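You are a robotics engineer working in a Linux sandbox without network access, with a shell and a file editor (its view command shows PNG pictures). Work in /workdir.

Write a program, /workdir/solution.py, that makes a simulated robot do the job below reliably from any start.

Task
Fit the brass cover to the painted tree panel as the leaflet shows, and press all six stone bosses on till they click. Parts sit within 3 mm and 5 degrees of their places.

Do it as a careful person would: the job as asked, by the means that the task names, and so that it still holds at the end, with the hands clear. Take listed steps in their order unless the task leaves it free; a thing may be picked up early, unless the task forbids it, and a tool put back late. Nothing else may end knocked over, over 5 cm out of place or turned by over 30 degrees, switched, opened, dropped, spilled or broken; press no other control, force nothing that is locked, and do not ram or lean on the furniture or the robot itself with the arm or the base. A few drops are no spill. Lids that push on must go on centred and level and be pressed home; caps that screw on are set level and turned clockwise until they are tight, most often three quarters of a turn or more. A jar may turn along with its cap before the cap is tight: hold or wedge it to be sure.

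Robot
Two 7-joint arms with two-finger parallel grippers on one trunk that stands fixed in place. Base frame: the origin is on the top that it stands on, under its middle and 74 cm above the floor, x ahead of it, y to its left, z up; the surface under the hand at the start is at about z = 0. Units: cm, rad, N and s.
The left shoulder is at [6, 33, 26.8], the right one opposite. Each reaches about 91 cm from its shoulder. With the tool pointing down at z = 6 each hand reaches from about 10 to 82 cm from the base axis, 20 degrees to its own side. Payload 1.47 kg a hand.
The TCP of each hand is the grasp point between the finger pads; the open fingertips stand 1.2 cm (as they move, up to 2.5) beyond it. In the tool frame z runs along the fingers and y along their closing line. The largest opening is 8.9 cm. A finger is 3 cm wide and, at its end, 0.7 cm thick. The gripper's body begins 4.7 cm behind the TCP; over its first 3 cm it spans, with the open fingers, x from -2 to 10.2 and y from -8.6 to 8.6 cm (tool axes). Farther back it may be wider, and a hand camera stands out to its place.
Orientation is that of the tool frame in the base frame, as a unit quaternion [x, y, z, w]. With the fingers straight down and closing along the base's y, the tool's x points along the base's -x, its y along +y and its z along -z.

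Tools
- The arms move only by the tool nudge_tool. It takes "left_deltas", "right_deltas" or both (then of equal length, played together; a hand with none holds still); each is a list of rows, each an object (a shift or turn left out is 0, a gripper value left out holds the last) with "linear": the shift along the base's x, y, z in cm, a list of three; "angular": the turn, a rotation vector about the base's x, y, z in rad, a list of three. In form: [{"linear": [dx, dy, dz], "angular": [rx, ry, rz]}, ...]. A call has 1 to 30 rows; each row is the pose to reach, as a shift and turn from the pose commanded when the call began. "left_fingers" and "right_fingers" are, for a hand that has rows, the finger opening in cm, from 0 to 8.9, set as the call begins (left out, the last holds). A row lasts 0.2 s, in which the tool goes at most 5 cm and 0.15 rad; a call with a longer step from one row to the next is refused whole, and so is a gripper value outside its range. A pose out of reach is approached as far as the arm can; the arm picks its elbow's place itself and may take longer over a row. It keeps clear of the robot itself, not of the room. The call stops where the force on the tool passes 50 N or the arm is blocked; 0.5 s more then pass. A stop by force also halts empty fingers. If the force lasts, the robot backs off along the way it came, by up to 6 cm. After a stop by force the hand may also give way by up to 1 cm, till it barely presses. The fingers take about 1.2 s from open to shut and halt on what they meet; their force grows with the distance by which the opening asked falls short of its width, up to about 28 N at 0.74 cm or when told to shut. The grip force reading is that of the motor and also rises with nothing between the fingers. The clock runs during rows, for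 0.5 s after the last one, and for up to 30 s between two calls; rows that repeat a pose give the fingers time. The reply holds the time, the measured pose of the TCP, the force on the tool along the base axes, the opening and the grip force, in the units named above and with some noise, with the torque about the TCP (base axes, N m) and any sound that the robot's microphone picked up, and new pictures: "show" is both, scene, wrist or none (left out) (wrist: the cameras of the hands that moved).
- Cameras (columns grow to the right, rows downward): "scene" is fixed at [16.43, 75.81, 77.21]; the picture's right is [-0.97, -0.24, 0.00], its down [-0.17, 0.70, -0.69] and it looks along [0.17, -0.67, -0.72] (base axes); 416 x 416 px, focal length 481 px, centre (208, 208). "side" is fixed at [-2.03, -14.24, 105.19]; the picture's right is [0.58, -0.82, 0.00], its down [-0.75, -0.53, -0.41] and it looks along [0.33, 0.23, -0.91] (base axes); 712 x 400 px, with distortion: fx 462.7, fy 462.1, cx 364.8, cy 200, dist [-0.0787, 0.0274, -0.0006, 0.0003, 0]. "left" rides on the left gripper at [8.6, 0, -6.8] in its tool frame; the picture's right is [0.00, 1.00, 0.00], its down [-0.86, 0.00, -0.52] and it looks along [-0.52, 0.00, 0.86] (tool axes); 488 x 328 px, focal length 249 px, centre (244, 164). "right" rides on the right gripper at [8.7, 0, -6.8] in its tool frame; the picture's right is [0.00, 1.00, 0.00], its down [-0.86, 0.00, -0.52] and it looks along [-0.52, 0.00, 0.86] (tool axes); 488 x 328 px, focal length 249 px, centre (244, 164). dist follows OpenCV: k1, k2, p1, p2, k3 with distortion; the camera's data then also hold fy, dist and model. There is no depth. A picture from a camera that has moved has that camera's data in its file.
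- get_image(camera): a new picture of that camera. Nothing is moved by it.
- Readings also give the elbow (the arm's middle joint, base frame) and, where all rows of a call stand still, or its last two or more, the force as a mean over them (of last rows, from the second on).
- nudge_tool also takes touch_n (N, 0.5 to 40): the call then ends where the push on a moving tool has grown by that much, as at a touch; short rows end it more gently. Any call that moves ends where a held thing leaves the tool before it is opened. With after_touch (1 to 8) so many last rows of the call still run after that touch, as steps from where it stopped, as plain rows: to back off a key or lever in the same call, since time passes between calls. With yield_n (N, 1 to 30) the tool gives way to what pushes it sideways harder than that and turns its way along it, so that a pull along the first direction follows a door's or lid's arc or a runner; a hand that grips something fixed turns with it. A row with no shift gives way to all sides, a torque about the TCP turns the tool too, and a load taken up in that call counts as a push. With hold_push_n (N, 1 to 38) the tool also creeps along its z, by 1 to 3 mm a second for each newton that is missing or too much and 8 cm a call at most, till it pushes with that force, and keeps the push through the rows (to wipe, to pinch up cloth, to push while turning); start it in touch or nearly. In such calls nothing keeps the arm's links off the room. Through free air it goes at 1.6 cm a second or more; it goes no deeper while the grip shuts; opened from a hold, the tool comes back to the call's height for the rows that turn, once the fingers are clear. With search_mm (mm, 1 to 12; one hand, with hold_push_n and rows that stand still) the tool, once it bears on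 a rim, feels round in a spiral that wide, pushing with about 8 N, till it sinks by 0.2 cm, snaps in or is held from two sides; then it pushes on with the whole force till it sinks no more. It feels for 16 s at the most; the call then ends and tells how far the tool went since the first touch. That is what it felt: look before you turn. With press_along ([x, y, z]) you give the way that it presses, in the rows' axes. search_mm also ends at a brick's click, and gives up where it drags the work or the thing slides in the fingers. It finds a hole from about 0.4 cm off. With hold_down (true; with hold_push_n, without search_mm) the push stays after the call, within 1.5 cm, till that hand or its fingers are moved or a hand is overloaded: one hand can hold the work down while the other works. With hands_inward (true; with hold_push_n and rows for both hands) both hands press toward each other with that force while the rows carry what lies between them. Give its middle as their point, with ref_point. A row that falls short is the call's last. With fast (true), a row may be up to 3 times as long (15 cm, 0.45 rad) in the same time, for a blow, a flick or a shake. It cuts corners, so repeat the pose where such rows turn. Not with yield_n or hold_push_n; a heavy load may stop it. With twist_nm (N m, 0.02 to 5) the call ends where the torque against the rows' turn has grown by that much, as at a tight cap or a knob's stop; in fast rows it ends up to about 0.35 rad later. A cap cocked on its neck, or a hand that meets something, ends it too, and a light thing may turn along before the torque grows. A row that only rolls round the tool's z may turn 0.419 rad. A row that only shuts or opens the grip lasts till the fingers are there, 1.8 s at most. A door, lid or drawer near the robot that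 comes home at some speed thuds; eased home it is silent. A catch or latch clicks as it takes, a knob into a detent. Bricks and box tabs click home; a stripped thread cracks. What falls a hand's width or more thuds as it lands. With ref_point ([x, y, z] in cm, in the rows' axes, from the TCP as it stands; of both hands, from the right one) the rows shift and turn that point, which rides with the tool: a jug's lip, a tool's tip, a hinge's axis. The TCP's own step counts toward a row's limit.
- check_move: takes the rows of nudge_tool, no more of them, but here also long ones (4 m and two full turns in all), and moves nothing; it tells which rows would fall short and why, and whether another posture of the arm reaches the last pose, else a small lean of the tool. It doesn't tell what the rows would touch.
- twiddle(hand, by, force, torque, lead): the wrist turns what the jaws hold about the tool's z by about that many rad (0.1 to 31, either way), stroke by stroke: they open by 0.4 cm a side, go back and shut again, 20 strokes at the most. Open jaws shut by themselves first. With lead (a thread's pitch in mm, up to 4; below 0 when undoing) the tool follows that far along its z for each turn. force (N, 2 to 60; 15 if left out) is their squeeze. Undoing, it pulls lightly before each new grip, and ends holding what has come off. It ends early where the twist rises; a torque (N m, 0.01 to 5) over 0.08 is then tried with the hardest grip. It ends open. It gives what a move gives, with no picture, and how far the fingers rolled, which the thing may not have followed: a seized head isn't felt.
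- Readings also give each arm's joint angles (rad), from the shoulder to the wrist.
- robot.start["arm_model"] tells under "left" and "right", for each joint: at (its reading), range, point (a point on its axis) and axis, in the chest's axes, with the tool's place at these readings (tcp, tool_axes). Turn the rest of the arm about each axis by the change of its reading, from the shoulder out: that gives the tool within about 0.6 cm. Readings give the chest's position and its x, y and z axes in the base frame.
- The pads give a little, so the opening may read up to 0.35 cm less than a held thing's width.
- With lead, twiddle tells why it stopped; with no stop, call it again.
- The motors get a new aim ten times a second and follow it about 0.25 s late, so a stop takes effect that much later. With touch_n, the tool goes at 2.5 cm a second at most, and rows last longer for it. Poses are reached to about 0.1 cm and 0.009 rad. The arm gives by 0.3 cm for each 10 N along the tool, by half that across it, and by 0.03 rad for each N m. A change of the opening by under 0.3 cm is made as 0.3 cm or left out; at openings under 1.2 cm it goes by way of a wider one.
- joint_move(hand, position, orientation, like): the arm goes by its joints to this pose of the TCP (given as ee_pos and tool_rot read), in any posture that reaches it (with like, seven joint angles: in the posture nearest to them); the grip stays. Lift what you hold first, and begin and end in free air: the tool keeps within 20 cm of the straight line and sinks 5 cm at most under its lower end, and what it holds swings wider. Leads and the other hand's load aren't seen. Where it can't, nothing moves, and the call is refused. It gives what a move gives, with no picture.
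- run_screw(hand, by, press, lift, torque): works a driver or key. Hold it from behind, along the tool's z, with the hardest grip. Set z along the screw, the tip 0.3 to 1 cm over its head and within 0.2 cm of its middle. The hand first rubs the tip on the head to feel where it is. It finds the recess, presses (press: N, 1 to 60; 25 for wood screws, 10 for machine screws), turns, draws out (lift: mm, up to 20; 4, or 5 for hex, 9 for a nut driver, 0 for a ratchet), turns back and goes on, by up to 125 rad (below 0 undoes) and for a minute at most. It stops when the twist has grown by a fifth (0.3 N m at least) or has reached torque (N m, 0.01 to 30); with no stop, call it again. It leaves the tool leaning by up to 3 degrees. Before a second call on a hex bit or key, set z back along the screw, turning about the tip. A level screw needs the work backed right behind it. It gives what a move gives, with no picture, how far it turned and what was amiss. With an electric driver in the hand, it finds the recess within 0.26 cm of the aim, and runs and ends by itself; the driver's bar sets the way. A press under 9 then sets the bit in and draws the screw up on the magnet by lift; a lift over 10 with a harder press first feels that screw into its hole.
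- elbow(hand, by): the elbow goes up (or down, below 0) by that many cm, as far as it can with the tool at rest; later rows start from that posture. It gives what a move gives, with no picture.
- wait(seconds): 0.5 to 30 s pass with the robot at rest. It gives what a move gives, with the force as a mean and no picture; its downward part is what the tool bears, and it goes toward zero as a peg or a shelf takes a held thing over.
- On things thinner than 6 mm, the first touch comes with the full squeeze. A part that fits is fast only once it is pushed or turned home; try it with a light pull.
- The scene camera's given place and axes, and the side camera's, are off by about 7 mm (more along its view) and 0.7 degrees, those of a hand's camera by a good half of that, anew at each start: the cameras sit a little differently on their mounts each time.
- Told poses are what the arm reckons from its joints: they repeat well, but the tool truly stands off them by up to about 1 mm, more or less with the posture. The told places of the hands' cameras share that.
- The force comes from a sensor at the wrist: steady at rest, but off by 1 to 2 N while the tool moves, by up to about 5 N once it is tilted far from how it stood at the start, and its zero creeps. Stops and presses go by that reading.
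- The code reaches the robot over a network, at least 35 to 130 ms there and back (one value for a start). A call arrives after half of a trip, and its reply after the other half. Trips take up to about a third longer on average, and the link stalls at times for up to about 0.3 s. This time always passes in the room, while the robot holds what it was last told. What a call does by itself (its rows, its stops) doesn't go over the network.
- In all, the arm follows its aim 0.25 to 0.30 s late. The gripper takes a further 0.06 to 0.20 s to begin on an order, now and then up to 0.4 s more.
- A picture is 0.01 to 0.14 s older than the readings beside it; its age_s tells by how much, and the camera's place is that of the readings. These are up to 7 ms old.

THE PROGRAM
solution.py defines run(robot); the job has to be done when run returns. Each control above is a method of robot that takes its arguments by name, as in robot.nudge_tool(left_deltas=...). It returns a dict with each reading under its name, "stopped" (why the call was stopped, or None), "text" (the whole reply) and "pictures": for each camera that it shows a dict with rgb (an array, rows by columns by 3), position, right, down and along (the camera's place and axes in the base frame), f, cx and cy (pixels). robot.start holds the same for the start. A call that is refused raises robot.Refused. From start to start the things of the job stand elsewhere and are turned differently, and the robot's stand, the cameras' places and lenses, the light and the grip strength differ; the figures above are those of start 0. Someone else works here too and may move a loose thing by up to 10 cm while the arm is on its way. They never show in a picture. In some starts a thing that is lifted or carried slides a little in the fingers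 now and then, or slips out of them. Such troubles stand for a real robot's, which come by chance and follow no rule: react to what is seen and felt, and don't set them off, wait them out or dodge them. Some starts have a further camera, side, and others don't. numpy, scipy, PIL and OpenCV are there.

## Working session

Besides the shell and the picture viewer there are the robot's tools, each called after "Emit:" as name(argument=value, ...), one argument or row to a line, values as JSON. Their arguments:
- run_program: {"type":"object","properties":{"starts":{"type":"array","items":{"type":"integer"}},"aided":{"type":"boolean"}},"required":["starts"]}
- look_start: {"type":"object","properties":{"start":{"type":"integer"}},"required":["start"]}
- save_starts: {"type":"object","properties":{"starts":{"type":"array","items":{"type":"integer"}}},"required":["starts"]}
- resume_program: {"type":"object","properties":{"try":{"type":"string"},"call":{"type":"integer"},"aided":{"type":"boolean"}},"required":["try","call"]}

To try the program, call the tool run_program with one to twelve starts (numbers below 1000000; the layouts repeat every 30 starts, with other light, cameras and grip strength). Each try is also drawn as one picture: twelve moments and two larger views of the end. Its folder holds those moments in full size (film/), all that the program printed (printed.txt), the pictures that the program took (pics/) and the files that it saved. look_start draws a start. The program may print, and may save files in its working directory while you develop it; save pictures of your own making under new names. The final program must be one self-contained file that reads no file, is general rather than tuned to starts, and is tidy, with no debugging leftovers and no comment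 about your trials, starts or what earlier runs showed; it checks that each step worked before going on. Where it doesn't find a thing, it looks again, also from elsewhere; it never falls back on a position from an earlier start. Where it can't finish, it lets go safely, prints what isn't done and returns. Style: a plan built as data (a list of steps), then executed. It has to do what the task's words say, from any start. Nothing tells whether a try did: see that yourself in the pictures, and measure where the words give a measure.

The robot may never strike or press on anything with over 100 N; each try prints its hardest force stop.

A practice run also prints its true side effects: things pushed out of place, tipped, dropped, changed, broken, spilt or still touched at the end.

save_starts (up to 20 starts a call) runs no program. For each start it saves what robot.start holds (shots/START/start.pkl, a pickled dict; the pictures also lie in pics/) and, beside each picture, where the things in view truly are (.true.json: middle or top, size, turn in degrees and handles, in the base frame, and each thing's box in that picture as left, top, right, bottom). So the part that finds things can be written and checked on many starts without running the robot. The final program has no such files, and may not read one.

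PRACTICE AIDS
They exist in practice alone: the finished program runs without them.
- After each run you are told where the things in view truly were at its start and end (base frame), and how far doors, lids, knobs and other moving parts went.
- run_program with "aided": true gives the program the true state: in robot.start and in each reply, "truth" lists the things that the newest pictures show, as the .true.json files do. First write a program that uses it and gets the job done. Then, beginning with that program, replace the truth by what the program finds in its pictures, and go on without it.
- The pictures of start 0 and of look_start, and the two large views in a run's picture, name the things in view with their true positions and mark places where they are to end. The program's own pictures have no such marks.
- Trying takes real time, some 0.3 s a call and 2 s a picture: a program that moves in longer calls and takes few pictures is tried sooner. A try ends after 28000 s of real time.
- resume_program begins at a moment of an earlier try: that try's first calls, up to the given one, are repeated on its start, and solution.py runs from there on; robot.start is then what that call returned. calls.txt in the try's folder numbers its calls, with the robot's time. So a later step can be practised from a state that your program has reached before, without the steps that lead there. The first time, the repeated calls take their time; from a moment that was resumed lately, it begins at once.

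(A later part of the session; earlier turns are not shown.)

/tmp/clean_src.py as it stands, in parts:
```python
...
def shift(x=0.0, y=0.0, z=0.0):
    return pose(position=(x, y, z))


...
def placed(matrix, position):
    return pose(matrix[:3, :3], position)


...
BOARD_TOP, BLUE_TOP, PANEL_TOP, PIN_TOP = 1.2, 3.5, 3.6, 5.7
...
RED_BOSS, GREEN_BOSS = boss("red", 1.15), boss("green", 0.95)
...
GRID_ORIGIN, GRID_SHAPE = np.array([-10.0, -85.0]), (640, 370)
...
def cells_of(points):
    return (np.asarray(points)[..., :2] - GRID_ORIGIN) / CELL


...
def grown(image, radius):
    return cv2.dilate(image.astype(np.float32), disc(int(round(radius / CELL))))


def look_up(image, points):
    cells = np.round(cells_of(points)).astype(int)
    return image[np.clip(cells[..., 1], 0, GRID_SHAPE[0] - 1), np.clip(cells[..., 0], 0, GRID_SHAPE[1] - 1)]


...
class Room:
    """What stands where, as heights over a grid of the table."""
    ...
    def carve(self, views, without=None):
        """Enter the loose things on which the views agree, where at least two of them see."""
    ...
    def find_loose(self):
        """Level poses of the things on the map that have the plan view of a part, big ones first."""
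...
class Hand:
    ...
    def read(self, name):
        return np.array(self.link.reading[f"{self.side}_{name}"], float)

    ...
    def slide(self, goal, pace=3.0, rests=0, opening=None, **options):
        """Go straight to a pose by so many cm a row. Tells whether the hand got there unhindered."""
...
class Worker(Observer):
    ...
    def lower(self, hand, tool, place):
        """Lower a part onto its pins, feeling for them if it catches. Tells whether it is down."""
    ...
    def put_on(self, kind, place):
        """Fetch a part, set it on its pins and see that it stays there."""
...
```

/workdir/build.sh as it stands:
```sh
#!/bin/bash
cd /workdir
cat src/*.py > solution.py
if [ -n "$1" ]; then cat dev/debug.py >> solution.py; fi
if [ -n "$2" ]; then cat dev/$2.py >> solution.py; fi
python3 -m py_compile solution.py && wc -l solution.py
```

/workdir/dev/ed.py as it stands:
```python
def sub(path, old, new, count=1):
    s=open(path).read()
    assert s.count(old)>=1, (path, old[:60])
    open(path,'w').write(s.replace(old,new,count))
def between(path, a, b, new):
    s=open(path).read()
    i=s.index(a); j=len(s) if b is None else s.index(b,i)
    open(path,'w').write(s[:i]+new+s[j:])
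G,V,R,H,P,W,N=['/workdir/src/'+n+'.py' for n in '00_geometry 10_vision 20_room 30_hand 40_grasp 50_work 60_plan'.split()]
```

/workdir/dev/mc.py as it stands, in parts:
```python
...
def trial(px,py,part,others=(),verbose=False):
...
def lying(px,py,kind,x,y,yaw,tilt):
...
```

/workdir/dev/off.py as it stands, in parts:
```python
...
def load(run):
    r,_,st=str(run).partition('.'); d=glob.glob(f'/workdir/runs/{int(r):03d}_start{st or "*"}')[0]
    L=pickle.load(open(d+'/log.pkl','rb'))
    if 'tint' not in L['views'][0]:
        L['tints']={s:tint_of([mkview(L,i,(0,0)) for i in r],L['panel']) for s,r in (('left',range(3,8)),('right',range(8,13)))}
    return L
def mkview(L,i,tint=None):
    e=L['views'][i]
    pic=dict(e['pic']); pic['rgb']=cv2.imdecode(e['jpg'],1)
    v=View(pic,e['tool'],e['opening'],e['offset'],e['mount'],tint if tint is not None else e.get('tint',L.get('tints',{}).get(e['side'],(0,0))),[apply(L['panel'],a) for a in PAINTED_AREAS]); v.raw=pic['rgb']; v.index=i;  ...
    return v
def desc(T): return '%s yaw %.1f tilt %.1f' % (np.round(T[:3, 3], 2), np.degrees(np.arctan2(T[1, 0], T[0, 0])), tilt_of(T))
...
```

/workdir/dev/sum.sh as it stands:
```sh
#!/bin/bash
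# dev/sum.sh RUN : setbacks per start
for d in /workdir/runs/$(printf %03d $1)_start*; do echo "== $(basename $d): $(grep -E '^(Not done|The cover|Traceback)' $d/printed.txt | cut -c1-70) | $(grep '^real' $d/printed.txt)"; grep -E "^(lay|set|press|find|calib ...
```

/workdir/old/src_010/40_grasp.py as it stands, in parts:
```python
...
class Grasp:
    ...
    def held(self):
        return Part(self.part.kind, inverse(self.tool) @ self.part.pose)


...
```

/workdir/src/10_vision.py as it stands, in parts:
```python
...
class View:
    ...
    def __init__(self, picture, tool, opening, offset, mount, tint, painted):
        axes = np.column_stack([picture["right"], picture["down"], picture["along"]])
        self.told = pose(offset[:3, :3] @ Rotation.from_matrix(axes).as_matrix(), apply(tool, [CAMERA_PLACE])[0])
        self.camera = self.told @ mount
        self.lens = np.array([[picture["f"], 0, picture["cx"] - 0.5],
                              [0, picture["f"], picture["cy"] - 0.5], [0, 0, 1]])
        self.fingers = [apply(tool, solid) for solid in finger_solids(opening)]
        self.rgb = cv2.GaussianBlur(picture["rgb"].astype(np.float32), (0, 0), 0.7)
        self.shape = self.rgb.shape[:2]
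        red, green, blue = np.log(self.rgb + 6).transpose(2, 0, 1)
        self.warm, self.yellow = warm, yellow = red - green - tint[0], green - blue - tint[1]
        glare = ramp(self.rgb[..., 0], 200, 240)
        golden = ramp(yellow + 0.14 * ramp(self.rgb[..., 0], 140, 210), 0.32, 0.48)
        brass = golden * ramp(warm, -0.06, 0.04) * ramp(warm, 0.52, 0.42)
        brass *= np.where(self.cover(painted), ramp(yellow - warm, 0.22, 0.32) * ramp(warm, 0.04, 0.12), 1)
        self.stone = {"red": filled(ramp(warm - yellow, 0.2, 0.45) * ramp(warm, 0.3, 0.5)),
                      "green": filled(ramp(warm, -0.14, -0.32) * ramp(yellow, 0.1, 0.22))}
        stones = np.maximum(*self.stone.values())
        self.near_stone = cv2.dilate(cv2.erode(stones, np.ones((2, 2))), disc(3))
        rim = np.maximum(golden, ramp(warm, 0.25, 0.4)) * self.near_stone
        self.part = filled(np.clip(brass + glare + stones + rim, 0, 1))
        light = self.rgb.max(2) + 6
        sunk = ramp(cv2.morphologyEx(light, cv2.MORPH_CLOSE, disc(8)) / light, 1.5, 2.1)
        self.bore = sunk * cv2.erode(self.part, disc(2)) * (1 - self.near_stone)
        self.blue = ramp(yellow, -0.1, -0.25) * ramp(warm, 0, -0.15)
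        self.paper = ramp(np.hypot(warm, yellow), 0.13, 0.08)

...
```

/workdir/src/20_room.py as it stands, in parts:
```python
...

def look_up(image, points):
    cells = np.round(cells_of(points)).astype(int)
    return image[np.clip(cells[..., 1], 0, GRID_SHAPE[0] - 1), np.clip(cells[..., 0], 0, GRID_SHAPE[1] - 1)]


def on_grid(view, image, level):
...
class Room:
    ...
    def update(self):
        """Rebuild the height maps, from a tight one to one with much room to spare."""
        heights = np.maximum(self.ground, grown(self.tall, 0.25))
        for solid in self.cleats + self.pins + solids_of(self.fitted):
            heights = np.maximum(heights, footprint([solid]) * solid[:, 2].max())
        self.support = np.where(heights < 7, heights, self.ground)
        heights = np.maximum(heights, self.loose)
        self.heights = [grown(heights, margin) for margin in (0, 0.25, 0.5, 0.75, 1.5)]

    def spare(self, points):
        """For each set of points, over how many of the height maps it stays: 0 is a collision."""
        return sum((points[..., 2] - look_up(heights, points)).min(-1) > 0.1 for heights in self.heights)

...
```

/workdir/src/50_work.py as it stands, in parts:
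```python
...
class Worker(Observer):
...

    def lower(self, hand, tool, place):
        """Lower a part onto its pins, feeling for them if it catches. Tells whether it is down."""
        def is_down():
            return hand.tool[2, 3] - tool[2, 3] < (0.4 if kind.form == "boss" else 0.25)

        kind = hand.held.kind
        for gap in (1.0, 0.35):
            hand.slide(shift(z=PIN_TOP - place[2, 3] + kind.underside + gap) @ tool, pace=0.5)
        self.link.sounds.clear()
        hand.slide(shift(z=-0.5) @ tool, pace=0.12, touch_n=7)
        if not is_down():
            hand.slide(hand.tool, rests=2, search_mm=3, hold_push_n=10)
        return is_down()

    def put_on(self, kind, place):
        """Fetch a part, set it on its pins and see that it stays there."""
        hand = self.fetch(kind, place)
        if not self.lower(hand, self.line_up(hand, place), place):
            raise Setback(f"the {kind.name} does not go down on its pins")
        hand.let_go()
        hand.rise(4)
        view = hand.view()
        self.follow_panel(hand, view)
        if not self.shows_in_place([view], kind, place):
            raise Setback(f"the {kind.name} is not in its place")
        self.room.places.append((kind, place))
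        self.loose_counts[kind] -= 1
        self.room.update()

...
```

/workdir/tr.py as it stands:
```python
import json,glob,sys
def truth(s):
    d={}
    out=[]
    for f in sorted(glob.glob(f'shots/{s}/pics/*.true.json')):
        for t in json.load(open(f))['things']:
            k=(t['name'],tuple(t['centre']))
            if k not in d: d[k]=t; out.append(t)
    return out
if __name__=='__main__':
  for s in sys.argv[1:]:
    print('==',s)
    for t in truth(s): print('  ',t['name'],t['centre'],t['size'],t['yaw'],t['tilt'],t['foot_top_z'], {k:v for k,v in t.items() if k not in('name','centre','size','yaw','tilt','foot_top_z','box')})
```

```bash
cd /workdir && python3 - <<'E'
exec(open('dev/ed.py').read())
between(W,'    def lower(','    def put_on(','''    def lower(self, hand, tool, place):
        """Lower a part onto its pins, feeling for them if it catches. Tells whether it is down."""
        def sink():
            hand.slide(shift(z=-0.5) @ tool, pace=0.12, touch_n=7)
            return hand.tool[2, 3] - tool[2, 3]

        kind = hand.held.kind
        for gap in (1.0, 0.35):
            hand.slide(shift(z=PIN_TOP - place[2, 3] + kind.underside + gap) @ tool, pace=0.5)
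        self.link.sounds.clear()
        if sink() < (0.4 if kind.form == "boss" else 0.25):
            return True
        hand.slide(hand.tool, rests=2, search_mm=4, hold_push_n=10)
        tool = placed(hand.tool, [*hand.tool[:2, 3], tool[2, 3]])
        return sink() < 0.56

''')
E
grep -h "search_mm" runs/01*/printed.txt | cut -c1-250 | head -20; tail -5 runs/015_start20/printed.txt | cut -c1-200; tail -3 runs/015_start22/printed.txt | cut -c1-200; ls -la runs/015_start20 runs/015_start1; du -sh runs; df -h /workdir | tail -1; free -g
```

```text
   .168 t263 nudge r {'search_mm': 3, 'hold_push_n': 10} -> [44.76, 0.02, 6.5] F[0.0, 0.4, -1.1] w2.40 the right tool went since the first touch: [-0.12, -0.19, -0.56] | stopped in row 3 (right hand): it sank and bears again, or is held fro
   .191 t299 nudge r {'search_mm': 3, 'hold_push_n': 10} -> [27.04, 1.72, 6.37] F[-0.1, 0.3, 1.7] w2.40 the right tool went since the first touch: [-0.01, -0.13, -0.63] | stopped in row 3 (right hand): it sank and bears again, or is held fro
   .125 t208 nudge r {'search_mm': 3, 'hold_push_n': 10} -> [39.72, -5.18, 6.37] F[-0.5, -0.1, 0.5] w2.39 the right tool went since the first touch: [-0.02, -0.29, -0.5] | stopped in row 3 (right hand): it sank and bears again, or is held fro
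   .128 t198 nudge r {'search_mm': 3, 'hold_push_n': 10} -> [44.87, -15.12, 6.42] F[-0.5, -0.3, 1.1] w2.40 the right tool went since the first touch: [0.07, -0.08, -0.53] | stopped in row 3 (right hand): it sank and bears again, or is held fro
   .102 t169 nudge r {'search_mm': 3, 'hold_push_n': 10} -> [44.61, -5.17, 6.38] F[-0.2, 0.3, -0.1] w2.40 the right tool went since the first touch: [-0.18, -0.3, -0.46] | stopped in row 3 (right hand): it sank and bears again, or is held fro
   .58 t108 nudge l {'search_mm': 3, 'hold_push_n': 10} -> [34.26, -16.75, 6.38] F[-2.7, -10.2, 4.6] w2.45 the left tool went since the first touch: [0.03, 0.26, -0.09]
   .126 t212 nudge r {'search_mm': 3, 'hold_push_n': 10} -> [27.03, -8.06, 6.43] F[-0.4, -0.4, 0.9] w2.40 the right tool went since the first touch: [-0.04, -0.11, -0.6] | stopped in row 3 (right hand): it sank and bears again, or is held fro
   .186 t322 nudge r {'search_mm': 3, 'hold_push_n': 10} -> [44.71, -10.13, 6.37] F[0.5, -0.1, 0.7] w2.40 the right tool went since the first touch: [-0.12, -0.04, -0.52] | stopped in row 3 (right hand): it sank and bears again, or is held fro
   .209 t359 nudge r {'search_mm': 3, 'hold_push_n': 10} -> [27.12, -8.19, 6.39] F[-0.2, -0.2, 1.4] w2.40 the right tool went since the first touch: [0.2, -0.12, -0.58] | stopped in row 3 (right hand): it sank and bears again, or is held fro
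   .104 t164 nudge r {'search_mm': 3, 'hold_push_n': 10} -> [44.73, -0.12, 6.45] F[0.9, 0.6, -0.4] w2.40 the right tool went since the first touch: [-0.14, -0.22, -0.58] | stopped in row 3 (right hand): it sank and bears again, or is held fro
   .127 t202 nudge r {'search_mm': 3, 'hold_push_n': 10} -> [27.11, 1.8, 6.42] F[-0.2, -0.4, 1.5] w2.40 the right tool went since the first touch: [0.16, -0.08, -0.6] | stopped in row 3 (right hand): it sank and bears again, or is held fro
   .102 t179 nudge r {'search_mm': 3, 'hold_push_n': 10} -> [44.71, -0.06, 6.68] F[3.3, 4.9, 5.4] w2.44 the right tool went since the first touch: [-0.22, -0.14, -0.06]
   .125 t218 nudge r {'search_mm': 3, 'hold_push_n': 10} -> [26.93, -0.24, 6.35] F[-0.6, 0.4, 0.9] w2.40 the right tool went since the first touch: [0.01, -0.1, -0.57] | stopped in row 3 (right hand): it sank and bears again, or is held fro
   .161 t267 nudge r {'search_mm': 3, 'hold_push_n': 10} -> [39.77, 0.04, 6.7] F[-0.3, 0.4, 0.2] w2.40 the right tool went since the first touch: [0.0, -0.49, -1.19] | stopped in row 3 (right hand): it sank and bears again, or is held fro
   .168 t282 nudge r {'search_mm': 3, 'hold_push_n': 10} -> [39.37, 0.22, 7.74] F[0.6, -0.9, 7.4] w2.40 the right tool went since the first touch: [-0.3, -0.81, -0.13]
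   .198 t338 nudge l {'search_mm': 3, 'hold_push_n': 10} -> [39.59, 0.26, 6.46] F[0.7, -1.2, 0.5] w2.40 the left tool went since the first touch: [0.04, 0.19, -0.54] | stopped in row 3 (left hand): it sank and bears again, or is held from
   .134 t207 nudge r {'search_mm': 3, 'hold_push_n': 10} -> [39.76, -5.13, 6.39] F[0.8, 0.2, 0.5] w2.40 the right tool went since the first touch: [-0.04, -0.06, -0.56] | stopped in row 3 (right hand): it sank and bears again, or is held fro
   .177 t278 nudge r {'search_mm': 3, 'hold_push_n': 10} -> [22.03, -3.29, 6.43] F[0.0, -0.6, 0.5] w2.40 the right tool went since the first touch: [0.02, -0.14, -0.57] | stopped in row 3 (right hand): it sank and bears again, or is held fro
   .245 t377 nudge l {'search_mm': 3, 'hold_push_n': 10} -> [39.84, -11.95, 7.84] F[-0.7, 1.8, 2.8] w2.27 the left tool went since the first touch: [-0.03, 0.02, -0.51] | stopped in row 3 (left hand): it sank and bears again, or is held from
   .134 t215 nudge r {'search_mm': 3, 'hold_push_n': 10} -> [44.82, 0.08, 6.31] F[-0.6, 0.1, 0.6] w2.40 the right tool went since the first touch: [-0.06, 0.01, -0.66] | stopped in row 3 (right hand): it sank and bears again, or is held fro
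   .428 t658 nudge r  -> [37.7, 3.58, 9.27] F[1.0, 0.3, 10.6] w0.00 
   .429 t661 nudge r  -> [37.74, 3.57, 9.13] F[0.4, 0.7, 24.0] w0.00 heard: snap
   .430 t664 nudge r  -> [37.58, 3.57, 9.18] F[0.7, -0.6, 0.8] w0.00 
   .431 t666 nudge r  -> [37.65, 3.53, 14.2] F[0.4, 0.0, -0.1] w0.00 
STEP set the right green stone boss t666
   .380 t615 nudge l {'left_fingers': 3.2} -> [21.88, -1.58, 6.48] F[0.3, -0.2, 0.4] w3.20 
   .381 t617 nudge l  -> [21.95, -1.58, 8.99] F[0.0, -0.1, 0.1] w3.20 
   .382 t618 nudge l  -> [21.84, -1.57, 12.98] F[0.1, -0.2, 0.3] w3.20 
runs/015_start1:
total 35980
drwxr-xr-x  4 agent agent     4096 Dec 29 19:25 .
drwxr-xr-x 39 agent agent     4096 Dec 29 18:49 ..
-rw-r--r--  1 agent agent    13349 Jan  1  1970 calls.txt
drwxr-xr-x  2 agent agent     4096 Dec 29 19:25 film
-rw-r--r--  1 agent agent  1302801 Jan  1  1970 film.png
-rw-r--r--  1 agent agent 35340916 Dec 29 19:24 log.pkl
drwxr-xr-x  2 agent agent    12288 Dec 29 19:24 pics
-rw-r--r--  1 agent agent    56679 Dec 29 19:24 printed.txt
-rw-r--r--  1 agent agent    88222 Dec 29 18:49 solution.py

runs/015_start20:
total 172
drwxr-xr-x  4 agent agent  4096 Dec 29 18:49 .
drwxr-xr-x 39 agent agent  4096 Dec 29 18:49 ..
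drwxr-xr-x  2 agent agent 20480 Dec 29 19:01 .link
drwxr-xr-x  2 agent agent 12288 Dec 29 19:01 pics
-rw-r--r--  1 agent agent 39675 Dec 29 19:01 printed.txt
-rw-r--r--  1 agent agent 88222 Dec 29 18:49 solution.py
2.4G	runs
/dev/vda        252G  3.9G   78G   5% /
               total        used        free      shared  buff/cache   available
Mem:               3           0           3           0           0           3
Swap:              0           0           0
```

```bash
cd /workdir && python3 - <<'E'
exec(open('dev/ed.py').read())
sub(V,'''        self.warm, self.yellow = warm, yellow = red - green - tint[0], green - blue - tint[1]
''','''        self.warm, self.yellow = warm, yellow = red - green - float(tint[0]), green - blue - float(tint[1])
''')
sub(R,'''def look_up(image, points):
    cells = np.round(cells_of(points)).astype(int)
    return image[np.clip(cells[..., 1], 0, GRID_SHAPE[0] - 1), np.clip(cells[..., 0], 0, GRID_SHAPE[1] - 1)]
''','''def look_up(image, points):
    """What a map, or each of a stack of maps, holds under some points."""
    cells = np.clip(np.round(cells_of(points)).astype(np.int32), 0, np.array(GRID_SHAPE[::-1], np.int32) - 1)
    return image[..., cells[..., 1], cells[..., 0]]
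''')
sub(R,"self.heights = [grown(heights, margin) for margin in (0, 0.25, 0.5, 0.75, 1.5)]","self.heights = np.array([grown(heights, margin) for margin in (0, 0.25, 0.5, 0.75, 1.5)])")
sub(R,"return sum((points[..., 2] - look_up(heights, points)).min(-1) > 0.1 for heights in self.heights)","return (look_up(self.heights, points) < points[..., 2] - 0.1).all(-1).sum(0)")
E
python3 - <<'E'
import resource
__name__='x'
exec(open('/workdir/dev/mc.py').read())
print(resource.getrusage(0).ru_maxrss/1e3)
t=time.time(); print(trial(30.9,-5,lying(30.9,-5,RED_BOSS,19,30,20,180)),time.time()-t, resource.getrusage(0).ru_maxrss/1e3)
L=load('15.0'); print(resource.getrusage(0).ru_maxrss/1e3)
vs=[mkview(L,i) for i in range(13,31)]; print(resource.getrusage(0).ru_maxrss/1e3,{k:v.dtype for k,v in vars(vs[0]).items() if hasattr(v,'dtype')})
room=Room(L['panel'],L['leaflet']); room.carve(vs); print(resource.getrusage(0).ru_maxrss/1e3); print([(p.kind.name,desc(p.pose)) for p in room.find_loose()])
E
```

```text
106.464
('ok', ['r60/6', 'l20/2', 'l0/1']) 5.805618047714233 191.02
195.356
351.476 {'told': dtype('float64'), 'camera': dtype('float64'), 'lens': dtype('float64'), 'rgb': dtype('float32'), 'warm': dtype('float32'), 'yellow': dtype('float32'), 'near_stone': dtype('float32'), 'part': dtype('float32'), 'bore': dtype('float32'), 'blue': dtype('float32'), 'paper': dtype('float32'), 'raw': dtype('uint8')}
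416.192
[('long brass strip', '[35.75 11.5   1.8 ] yaw 0.0 tilt 0.0'), ('short brass strip', '[ 43.  -17.    1.8] yaw 24.0 tilt 0.0'), ('long brass strip', '[35.5  23.75  1.8 ] yaw 162.0 tilt 0.0'), ('short brass strip', '[ 35.5  -30.25   1.8 ] yaw 156.0 tilt 0.0'), ('brass arch', '[ 22.   -17.75   1.8 ] yaw -102.0 tilt 0.0'), ('green stone boss', '[42.25 43.25  0.6 ] yaw 0.0 tilt 0.0'), ('green stone boss', '[46.25 33.75  1.8 ] yaw 0.0 tilt 0.0'), ('green stone boss', '[20.   32.75  0.6 ] yaw 0.0 tilt 0.0'), ('green stone boss', '[19.75 16.25  0.6 ] yaw 0.0 tilt 0.0'), ('green stone boss', '[18.5 24.5  0.6] yaw 0.0 tilt 0.0'), ('green stone boss', '[26.25 41.    0.6 ] yaw 0.0 tilt 0.0')]
```

```bash
cd /workdir
./build.sh dev; rm -rf runs/00[1-9]_*/pics runs/01[0-3]_*/pics
```

```text
1818 solution.py
```

Emit:
run_program(
  starts=[0,12,29,14,7,22,16,28],
  aided=true,
)

```text
start 0: the program ran to its end; ended at 1202 s after 788 calls; force stops 0; side effects: none; picture: runs/016_start0/film.png
truly, at the start (base frame, cm): long brass strip middle [35.6, 11.6, 1.8], turned -180.0 degrees; long brass strip middle [35.2, 23.6, 1.8], turned 163.0 degrees; short brass strip middle [42.9, -16.9, 1.8], turned -156.0 degrees; short brass strip middle [35.3, -30.5, 1.8], turned -23.0 degrees; brass arch middle [21.2, -19.4, 1.6], turned 167.0 degrees; red stone boss middle [42.4, 43.4, 1.0], turned -23.0 degrees; red stone boss middle [19.6, 16.2, 1.4], turned -136.0 degrees; red stone boss middle [19.7, 32.8, 1.4], turned 155.0 degrees; red stone boss middle [46.3, 33.9, 2.2], turned 117.0 degrees; green stone boss middle [18.2, 24.6, 0.9], turned 76.0 degrees; green stone boss middle [26.1, 41.3, 1.0], turned 174.0 degrees; painted tree panel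 middle [35.9, 0.0, 3.5], turned -90.0 degrees; brass cover work board middle [35.9, 0.0, 1.0], turned -90.0 degrees; brass cover leaflet middle [61.9, 0.0, 13.3], turned -90.0 degrees
truly, at the end (base frame, cm): long brass strip middle [35.8, -6.6, 4.2], turned 0.0 degrees; long brass strip middle [35.7, 7.2, 4.2], turned 0.0 degrees; short brass strip middle [44.7, 0.3, 4.2], turned -90.0 degrees; short brass strip middle [26.9, 0.4, 4.2], turned 90.0 degrees; brass arch middle [20.9, -19.2, 1.6], turned 166.0 degrees; red stone boss middle [38.1, 15.2, 2.3], turned 144.0 degrees; red stone boss middle [44.6, -6.6, 5.8], turned -101.0 degrees; red stone boss middle [26.9, 7.2, 5.8], turned 14.0 degrees; red stone boss middle [44.7, 7.2, 5.8], turned 87.0 degrees; green stone boss middle [18.2, 24.6, 0.9], turned 76.0 degrees; green stone boss middle [26.1, 41.3, 1.0], turned 174.0 degrees

start 12: the program ran to its end; ended at 1264 s after 854 calls; force stops 0; side effects: none; picture: runs/016_start12/film.png
truly, at the start (base frame, cm): long brass strip middle [25.3, 35.7, 1.7], turned 93.0 degrees; long brass strip middle [32.9, 18.5, 1.8], turned 0.0 degrees; short brass strip middle [42.4, -33.9, 1.8], turned 88.0 degrees; short brass strip middle [33.5, -38.1, 1.8], turned 98.0 degrees; brass arch middle [21.1, -28.3, 1.8], turned -80.0 degrees; red stone boss middle [31.9, 33.9, 2.2], turned 70.0 degrees; red stone boss middle [43.8, 3.6, 2.2], turned 8.0 degrees; red stone boss middle [37.7, 30.8, 2.2], turned -28.0 degrees; red stone boss middle [11.2, 20.2, 1.2], turned 84.0 degrees; green stone boss middle [43.6, 24.5, 2.2], turned -11.0 degrees; green stone boss middle [18.8, 25.5, 2.2], turned 12.0 degrees; brass cover leaflet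 middle [56.9, -5.0, 13.3], turned -90.0 degrees; painted tree panel middle [30.9, -5.0, 3.5], turned -90.0 degrees; brass cover work board middle [30.9, -5.0, 1.0], turned -90.0 degrees
truly, at the end (base frame, cm): long brass strip middle [30.8, 1.8, 4.2], turned 180.0 degrees; long brass strip middle [30.8, -12.0, 4.2], turned 180.0 degrees; short brass strip middle [39.7, -5.2, 4.2], turned 90.0 degrees; short brass strip middle [21.8, -5.0, 4.2], turned -90.0 degrees; brass arch middle [21.1, -28.3, 1.8], turned -80.0 degrees; red stone boss middle [21.9, 1.8, 5.8], turned 9.0 degrees; red stone boss middle [39.7, 1.8, 5.8], turned 127.0 degrees; red stone boss middle [39.7, -12.0, 5.8], turned -87.0 degrees; red stone boss middle [1.9, 20.5, 1.0], turned 92.0 degrees; green stone boss middle [43.6, 24.5, 2.2], turned -11.0 degrees; green stone boss middle [18.8, 25.5, 2.2], turned 12.0 degrees

start 29: the program ran to its end; ended at 1510 s after 918 calls; force stops 0; side effects: none; picture: runs/016_start29/film.png
truly, at the start (base frame, cm): long brass strip middle [13.4, -1.2, 0.6], turned -88.0 degrees; long brass strip middle [22.9, 20.4, 1.8], turned 137.0 degrees; short brass strip middle [41.9, -29.5, 1.8], turned -90.0 degrees; short brass strip middle [34.5, -38.8, 1.8], turned 102.0 degrees; brass arch middle [33.8, -24.2, 1.8], turned 173.0 degrees; red stone boss middle [16.8, 30.8, 2.2], turned -180.0 degrees; red stone boss middle [44.3, 33.9, 2.2], turned 135.0 degrees; red stone boss middle [50.7, 27.3, 1.1], turned -81.0 degrees; red stone boss middle [24.3, 36.4, 1.4], turned -155.0 degrees; green stone boss middle [43.2, 7.2, 2.2], turned -69.0 degrees; green stone boss middle [40.2, 26.3, 2.2], turned -88.0 degrees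; brass cover leaflet middle [56.9, -5.0, 13.3], turned -90.0 degrees; painted tree panel middle [30.9, -5.0, 3.5], turned -90.0 degrees; brass cover work board middle [30.9, -5.0, 1.0], turned -90.0 degrees
truly, at the end (base frame, cm): long brass strip middle [30.9, 1.9, 4.2], turned 0.0 degrees; long brass strip middle [30.9, -11.9, 4.2], turned 1.0 degrees; short brass strip middle [39.8, -4.9, 4.2], turned -89.0 degrees; short brass strip middle [21.9, -5.0, 4.2], turned -89.0 degrees; brass arch middle [33.8, -24.2, 1.8], turned 173.0 degrees; red stone boss middle [16.8, 30.8, 2.2], turned -180.0 degrees; red stone boss middle [39.7, 2.0, 5.8], turned 91.0 degrees; red stone boss middle [50.7, 27.3, 1.1], turned -80.0 degrees; red stone boss middle [39.8, -11.8, 5.8], turned -121.0 degrees; green stone boss middle [43.2, 7.2, 2.2], turned -69.0 degrees; green stone boss middle [40.2, 26.3, 2.2], turned -87.0 degrees

start 14: the program ran to its end; ended at 1037 s after 701 calls; force stops 0; side effects: none; picture: runs/016_start14/film.png
truly, at the start (base frame, cm): long brass strip middle [37.9, 7.0, 1.8], turned 0.0 degrees; long brass strip middle [22.9, 18.1, 1.8], turned -6.0 degrees; short brass strip middle [46.9, -34.5, 1.8], turned -90.0 degrees; short brass strip middle [34.2, -39.3, 1.8], turned -171.0 degrees; brass arch middle [31.8, -27.7, 1.8], turned -18.0 degrees; red stone boss middle [50.1, 19.6, 2.2], turned -16.0 degrees; red stone boss middle [17.0, 29.5, 1.0], turned 31.0 degrees; red stone boss middle [37.0, 24.1, 2.2], turned 12.0 degrees; red stone boss middle [22.0, -8.8, 2.2], turned -88.0 degrees; green stone boss middle [25.6, 26.1, 2.2], turned 111.0 degrees; green stone boss middle [45.1, 31.8, 0.9],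 turned -151.0 degrees; painted tree panel middle [35.9, -10.0, 3.5], turned -90.0 degrees; brass cover leaflet middle [61.9, -10.0, 13.3], turned -90.0 degrees; brass cover work board middle [35.9, -10.0, 1.0], turned -90.0 degrees
truly, at the end (base frame, cm): long brass strip middle [35.9, -17.0, 4.2], turned -179.0 degrees; long brass strip middle [35.8, -3.1, 4.2], turned -180.0 degrees; short brass strip middle [44.7, -9.9, 4.2], turned 91.0 degrees; short brass strip middle [26.9, -10.2, 4.2], turned 91.0 degrees; brass arch middle [31.8, -27.8, 1.8], turned -18.0 degrees; red stone boss middle [44.7, -3.1, 5.8], turned -43.0 degrees; red stone boss middle [34.2, 16.8, 2.3], turned -34.0 degrees; red stone boss middle [44.8, -16.9, 5.8], turned -32.0 degrees; red stone boss middle [26.9, -3.2, 5.8], turned -147.0 degrees; green stone boss middle [26.6, 21.1, 2.2], turned 89.0 degrees; green stone boss middle [45.1, 31.8, 0.9], turned -151.0 degrees

start 7: the program ran to its end; ended at 741 s after 492 calls; force stops 0; side effects: none; picture: runs/016_start7/film.png
truly, at the start (base frame, cm): long brass strip middle [42.3, 41.7, 0.6], turned 178.0 degrees; long brass strip middle [31.9, 25.9, 1.8], turned 84.0 degrees; short brass strip middle [30.8, -18.6, 1.8], turned -98.0 degrees; short brass strip middle [35.9, -24.5, 1.8], turned -90.0 degrees; brass arch middle [19.0, -26.5, 1.8], turned 103.0 degrees; red stone boss middle [23.4, 13.3, 2.2], turned 7.0 degrees; red stone boss middle [42.9, 34.7, 2.2], turned -1.0 degrees; red stone boss middle [26.8, 41.3, 1.4], turned 66.0 degrees; red stone boss middle [37.4, 24.5, 2.2], turned 102.0 degrees; green stone boss middle [16.3, 19.5, 2.2], turned -71.0 degrees; green stone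 boss middle [20.3, 39.4, 2.2], turned 97.0 degrees; brass cover leaflet middle [56.9, 0.0, 13.3], turned -90.0 degrees; painted tree panel middle [30.9, 0.0, 3.5], turned -90.0 degrees; brass cover work board middle [30.9, 0.0, 1.0], turned -90.0 degrees
truly, at the end (base frame, cm): long brass strip middle [30.9, 7.0, 4.2], turned 180.0 degrees; long brass strip middle [30.8, -6.9, 4.2], turned 0.0 degrees; short brass strip middle [39.8, 0.1, 4.2], turned -90.0 degrees; short brass strip middle [21.9, 0.2, 4.2], turned -90.0 degrees; brass arch middle [34.2, 0.0, 4.2], turned -90.0 degrees; red stone boss middle [22.0, 7.0, 5.8], turned 6.0 degrees; red stone boss middle [39.8, 6.9, 5.8], turned -47.0 degrees; red stone boss middle [21.9, -6.8, 5.8], turned 68.0 degrees; red stone boss middle [39.7, -6.9, 5.8], turned 71.0 degrees; green stone boss middle [32.6, 3.7, 5.8], turned -87.0 degrees; green stone boss middle [32.6, -3.5, 5.8], turned 22.0 degrees

start 22: the program ran to its end; ended at 1345 s after 879 calls; force stops 0; side effects: none; picture: runs/016_start22/film.png
truly, at the start (base frame, cm): long brass strip middle [44.2, -0.1, 1.8], turned -93.0 degrees; long brass strip middle [32.9, 23.5, 1.8], turned 0.0 degrees; short brass strip middle [42.1, -20.4, 1.8], turned -86.0 degrees; short brass strip middle [31.1, -17.8, 1.8], turned -79.0 degrees; brass arch middle [16.5, -25.2, 1.8], turned -88.0 degrees; red stone boss middle [36.2, 36.5, 2.2], turned -177.0 degrees; red stone boss middle [18.9, 23.8, 2.2], turned 50.0 degrees; red stone boss middle [28.6, 35.0, 2.2], turned -123.0 degrees; red stone boss middle [18.4, 29.6, 2.2], turned 23.0 degrees; green stone boss middle [31.0, 13.2, 2.2], turned 128.0 degrees; green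 stone boss middle [47.0, 25.3, 1.0], turned -127.0 degrees; brass cover leaflet middle [56.9, 0.0, 13.3], turned -90.0 degrees; painted tree panel middle [30.9, 0.0, 3.5], turned -90.0 degrees; brass cover work board middle [30.9, 0.0, 1.0], turned -90.0 degrees
truly, at the end (base frame, cm): long brass strip middle [30.7, 6.9, 4.2], turned 0.0 degrees; long brass strip middle [30.8, -7.0, 4.2], turned -180.0 degrees; short brass strip middle [39.8, 0.0, 4.2], turned -90.0 degrees; short brass strip middle [21.9, 0.0, 4.2], turned -90.0 degrees; brass arch middle [16.5, -25.2, 1.8], turned -88.0 degrees; red stone boss middle [39.7, 6.9, 5.8], turned 126.0 degrees; red stone boss middle [41.3, 31.6, 2.3], turned -26.0 degrees; red stone boss middle [39.7, -6.9, 5.8], turned 127.0 degrees; red stone boss middle [21.9, 6.8, 5.8], turned -69.0 degrees; green stone boss middle [31.0, 13.2, 2.2], turned 128.0 degrees; green stone boss middle [47.0, 25.3, 1.0], turned -127.0 degrees

start 16: the program ran to its end; ended at 1030 s after 656 calls; force stops 0; side effects: none; picture: runs/016_start16/film.png
truly, at the start (base frame, cm): long brass strip middle [21.5, 12.7, 1.8], turned -16.0 degrees; long brass strip middle [17.3, 24.2, 1.8], turned -169.0 degrees; short brass strip middle [41.9, -29.5, 1.8], turned -90.0 degrees; short brass strip middle [33.2, -34.6, 1.8], turned 75.0 degrees; brass arch middle [21.1, -27.2, 1.8], turned -135.0 degrees; red stone boss middle [42.2, 30.5, 2.2], turned -90.0 degrees; red stone boss middle [44.8, 40.0, 1.1], turned 158.0 degrees; red stone boss middle [18.1, 32.5, 2.2], turned -23.0 degrees; red stone boss middle [12.3, -2.2, 1.0], turned 47.0 degrees; green stone boss middle [41.2, 16.6, 2.2], turned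 21.0 degrees; green stone boss middle [23.6, 33.5, 2.2], turned 35.0 degrees; brass cover leaflet middle [56.9, -5.0, 13.3], turned -90.0 degrees; painted tree panel middle [30.9, -5.0, 3.5], turned -90.0 degrees; brass cover work board middle [30.9, -5.0, 1.0], turned -90.0 degrees
truly, at the end (base frame, cm): long brass strip middle [30.8, -12.1, 4.2], turned 180.0 degrees; long brass strip middle [30.8, 1.7, 4.2], turned 0.0 degrees; short brass strip middle [39.8, -5.1, 4.2], turned -90.0 degrees; short brass strip middle [21.9, -5.1, 4.2], turned 90.0 degrees; brass arch middle [21.1, -27.2, 1.8], turned -135.0 degrees; red stone boss middle [39.8, 1.7, 5.8], turned -135.0 degrees; red stone boss middle [44.7, 40.0, 1.1], turned 157.0 degrees; red stone boss middle [18.1, 32.4, 2.2], turned -23.0 degrees; red stone boss middle [26.3, 7.7, 2.3], turned 131.0 degrees; green stone boss middle [41.2, 16.5, 2.2], turned 21.0 degrees; green stone boss middle [23.6, 33.4, 2.2], turned 35.0 degrees

start 28: the program ran to its end; ended at 748 s after 487 calls; force stops 0; side effects: none; picture: runs/016_start28/film.png
truly, at the start (base frame, cm): long brass strip middle [34.3, 9.6, 1.8], turned 14.0 degrees; long brass strip middle [32.9, 18.5, 1.8], turned 0.0 degrees; short brass strip middle [41.9, -29.5, 1.8], turned -90.0 degrees; short brass strip middle [35.9, -36.0, 1.8], turned -74.0 degrees; brass arch middle [23.4, -20.2, 1.8], turned 119.0 degrees; red stone boss middle [33.3, 25.8, 2.2], turned -163.0 degrees; red stone boss middle [41.9, 25.1, 2.2], turned -103.0 degrees; red stone boss middle [27.8, 29.8, 2.2], turned -177.0 degrees; red stone boss middle [45.2, 31.8, 2.2], turned 136.0 degrees; green stone boss middle [17.8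, 31.8, 2.2], turned -10.0 degrees; green stone boss middle [20.1, 7.1, 2.2], turned 120.0 degrees; brass cover leaflet middle [56.9, -5.0, 13.3], turned -90.0 degrees; painted tree panel middle [30.9, -5.0, 3.5], turned -90.0 degrees; brass cover work board middle [30.9, -5.0, 1.0], turned -90.0 degrees
truly, at the end (base frame, cm): long brass strip middle [30.7, 1.8, 4.2], turned 180.0 degrees; long brass strip middle [30.7, -12.0, 4.2], turned 180.0 degrees; short brass strip middle [39.7, -5.1, 4.2], turned -90.0 degrees; short brass strip middle [21.8, -5.0, 4.2], turned 90.0 degrees; brass arch middle [34.2, -5.1, 4.2], turned -91.0 degrees; red stone boss middle [39.7, 1.8, 5.8], turned 167.0 degrees; red stone boss middle [39.6, -12.0, 5.8], turned -148.0 degrees; red stone boss middle [21.9, 1.9, 5.8], turned 168.0 degrees; red stone boss middle [21.8, -11.9, 5.8], turned 62.0 degrees; green stone boss middle [32.5, -8.6, 5.8], turned -142.0 degrees; green stone boss middle [32.5, -1.4, 5.8], turned 149.0 degrees
```

```bash
cd /workdir; dev/sum.sh 16; cat > dev/show.sh <<'E'
#!/bin/bash
# show.sh RUN START "step words" N : log without plain joint moves and survey lines
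grep -A 900 "STEP $3" /workdir/runs/$(printf %03d $1)_start$2/printed.txt | grep -v "joint [lr]  -> .* w8.[89]\| SUR#\|^set the\|^lay the" | cut -c1-${5:-190} | head -${4:-40}
E
chmod +x dev/show.sh; dev/show.sh 16 0 "set the bottom right red" 45
```

```text
== 016_start0: Not done: set the bottom right red stone boss; press the bottom right  | real 1421 s, cpu 174 s
      1 set the top right red stone boss: the fingers did not close on the red stone boss
      8 set the bottom right red stone boss: the fingers did not close on the red stone boss
== 016_start12: Not done: set the bottom right red stone boss; press the bottom right  | real 1479 s, cpu 155 s
      6 set the bottom right red stone boss: the fingers did not close on the red stone boss
      1 set the bottom right red stone boss: the red stone boss is no longer where it was
      1 set the bottom right red stone boss: no red stone boss lies where it can be grasped
== 016_start14: Not done: set the bottom right red stone boss; press the bottom right  | real 1273 s, cpu 142 s
      8 set the bottom right red stone boss: the fingers did not close on the red stone boss
== 016_start16: Not done: set the top right red stone boss; press the top right red st | real 1226 s, cpu 177 s
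      8 set the top right red stone boss: the fingers did not close on the red stone boss
== 016_start22: Not done: set the bottom right red stone boss; press the bottom right  | real 1598 s, cpu 199 s
      1 lay the right long strip: the fingers did not close on the long brass strip
      2 set the top right red stone boss: the place for the red stone boss is not free
      1 set the top right red stone boss: the red stone boss slipped out of the fingers
      8 set the bottom right red stone boss: the fingers did not close on the red stone boss
== 016_start28: The cover is fitted. | real 993 s, cpu 74 s
      1 lay the left long strip: the long brass strip is no longer where it was
== 016_start29: Not done: set the bottom left red stone boss; press the bottom left re | real 1623 s, cpu 221 s
      1 lay the left long strip: the fingers met something on the way to the long brass strip
      2 set the bottom left red stone boss: the fingers did not close on the red stone boss
      1 set the bottom left red stone boss: the left hand finds no clear way
      5 set the bottom left red stone boss: the fingers did not close on the red stone boss
== 016_start7: The cover is fitted. | real 972 s, cpu 62 s
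STEP set the bottom right red stone boss t606
   .387 t608 nudge l {'left_fingers': 8.9} -> [26.8, 7.31, 14.15] F[0.6, -0.5, -0.4] w8.88 
 REC#56 red stone boss v112 [38.23 15.42  2.26] yaw -108.5 tilt 86.3 misfit 0.021 gain 1.25 TRUE [0.03 0.02 0.02] red sto yaw 146.0 tilt 90
 FREE ('[39.45 16.03  4.23] yaw 20.0 tilt 165.0', '[38.   15.5   2.33] yaw -158.9 tilt 21.3') 6.1
PICK left red stone boss tool [37.64 14.54  4.47] yaw 56.1 tilt 130.0 held [-1.   -0.    2.23] yaw 178.7 tilt 143.7 open 3.7 cost 4.3
   .394 t618 nudge l {'left_fingers': 3.7} -> [33.11, 18.37, 13.55] F[0.6, -0.4, -0.2] w3.69 
   .395 t621 joint l  -> [35.55, 18.03, 12.69] F[0.4, -0.1, -0.3] w3.69 
   .396 t624 joint l  -> [41.64, 14.54, 14.19] F[0.5, -0.5, -0.3] w3.69 
   .397 t625 joint l  -> [37.66, 14.54, 10.2] F[0.6, -0.3, -0.2] w3.69 
 FIT#57 red stone boss [115] [38.22 15.39  2.26] yaw -108.5 tilt 86.3 moved [0.   0.01 0.04] [ 0.  0. -0.] misfit 0.019 gain 1.13
   .399 t626 nudge l  -> [37.63, 14.57, 6.97] F[0.6, -0.5, -0.2] w3.69 
   .400 t628 nudge l {'touch_n': 6} -> [37.64, 14.53, 4.48] F[0.6, -0.2, -0.4] w3.69 
   .401 t630 nudge l {'left_fingers': 0.0} -> [37.65, 14.52, 4.46] F[0.6, -0.4, -0.3] w2.28 
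SETBACK the fingers did not close on the red stone boss
   .402 t631 nudge l {'left_fingers': 3.08} -> [37.65, 14.52, 4.46] F[0.5, -0.4, -0.5] w3.09 
   .403 t633 nudge l  -> [37.58, 14.49, 11.5] F[0.6, -0.4, -0.8] w3.09 
   .404 t635 nudge l {'left_fingers': 8.9} -> [37.6, 14.51, 11.51] F[0.7, -0.4, -0.2] w8.88 
 REC#62 red stone boss v134 [38.27 15.43  2.28] yaw -109.1 tilt 86.5 misfit 0.023 gain 1.25 TRUE [-0.    0.01  0.  ] red sto yaw 146.0 tilt 90
 FREE ('[38.77 16.84  4.23] yaw 60.0 tilt 165.0', '[38.   15.5   2.33] yaw -119.0 tilt 21.5') 5.4
PICK right red stone boss tool [37.67 14.55  4.48] yaw 55.9 tilt 130.0 held [-1.    0.    2.23] yaw 178.8 tilt 143.5 open 3.7 cost 4.9
   .451 t707 nudge r {'right_fingers': 3.7} -> [38.26, -46.13, 41.98] F[0.1, 0.5, -0.5] w3.69 
   .452 t709 joint r  -> [50.25, -18.22, 37.85] F[0.4, -0.4, -0.3] w3.69 
   .453 t711 joint r  -> [27.69, 14.51, 36.12] F[0.1, 0.4, -0.8] w3.69 
   .454 t712 joint r  -> [37.8, 14.5, 10.2] F[-0.4, 0.5, -0.7] w3.69 
 FIT#63 red stone boss [137] [38.2  15.41  2.28] yaw -109.1 tilt 86.5 moved [ 0.   -0.04  0.06] [ 0.  0. -0.] misfit 0.021 gain 1.13
   .456 t714 nudge r  -> [37.62, 14.49, 6.94] F[-0.4, 0.3, -0.5] w3.69 
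   .457 t716 nudge r {'touch_n': 6} -> [37.61, 14.46, 4.46] F[-0.4, 0.5, -0.5] w3.69 
   .458 t717 nudge r {'right_fingers': 0.0} -> [37.62, 14.47, 4.47] F[-0.2, 0.8, -0.3] w2.28 
SETBACK the fingers did not close on the red stone boss
   .459 t718 nudge r {'right_fingers': 3.08} -> [37.62, 14.47, 4.46] F[-0.3, 0.6, -0.6] w3.09 
   .460 t720 nudge r  -> [37.62, 14.44, 11.52] F[-0.1, 0.5, -1.1] w3.09 
   .461 t722 nudge r {'right_fingers': 8.9} -> [37.64, 14.46, 11.53] F[-0.3, 0.4, -0.9] w8.88 
 REC#68 red stone boss v156 [38.26 15.43  2.29] yaw -116.8 tilt 85.6 misfit 0.028 gain 1.24 TRUE [ 0.01  0.01 -0.02] red sto yaw 146.0 tilt 90
 FREE ('[40.3  16.89  3.9 ] yaw -120.0 tilt 115.0', '[39.5  15.5   2.05] yaw -119.4 tilt 10.6') 6.6
PICK left red stone boss tool [37.48 14.3   4.32] yaw -124.3 tilt 170.0 held [-1.    0.    2.23] yaw -2.3 tilt 104.4 open 3.7 cost 6.8
   .505 t786 nudge l {'left_fingers': 3.7} -> [33.16, 18.39, 13.54] F[0.8, -0.3, -0.9] w3.69 
   .506 t788 joint l  -> [37.52, 14.28, 10.01] F[0.7, -0.3, -0.6] w3.69 
 FIT#69 red stone boss [159] [38.31 15.47  2.29] yaw -116.8 tilt 85.6 moved [-0.01  0.02 -0.07] [ 0. -0. -0.] misfit 0.015 gain 1.34
   .508 t790 nudge l  -> [37.49, 14.42, 6.83] F[0.7, -0.5, -0.8] w3.69 
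   .509 t792 nudge l {'touch_n': 6} -> [37.54, 14.32, 4.29] F[0.9, -0.5, -0.6] w3.69 
   .510 t793 nudge l {'left_fingers': 0.0} -> [37.55, 14.32, 4.29] F[0.9, -0.5, -0.6] w2.28 
SETBACK the fingers did not close on the red stone boss
   .511 t794 nudge l {'left_fingers': 3.08} -> [37.55, 14.32, 4.29] F[0.9, -0.5, -0.7] w3.09 
   .512 t796 nudge l  -> [37.5, 14.31, 11.59] F[0.6, -0.4, -1.1] w3.09 
   .513 t798 nudge l {'left_fingers': 8.9} -> [37.52, 14.31, 11.56] F[0.5, -0.4, -1.1] w8.85 
```

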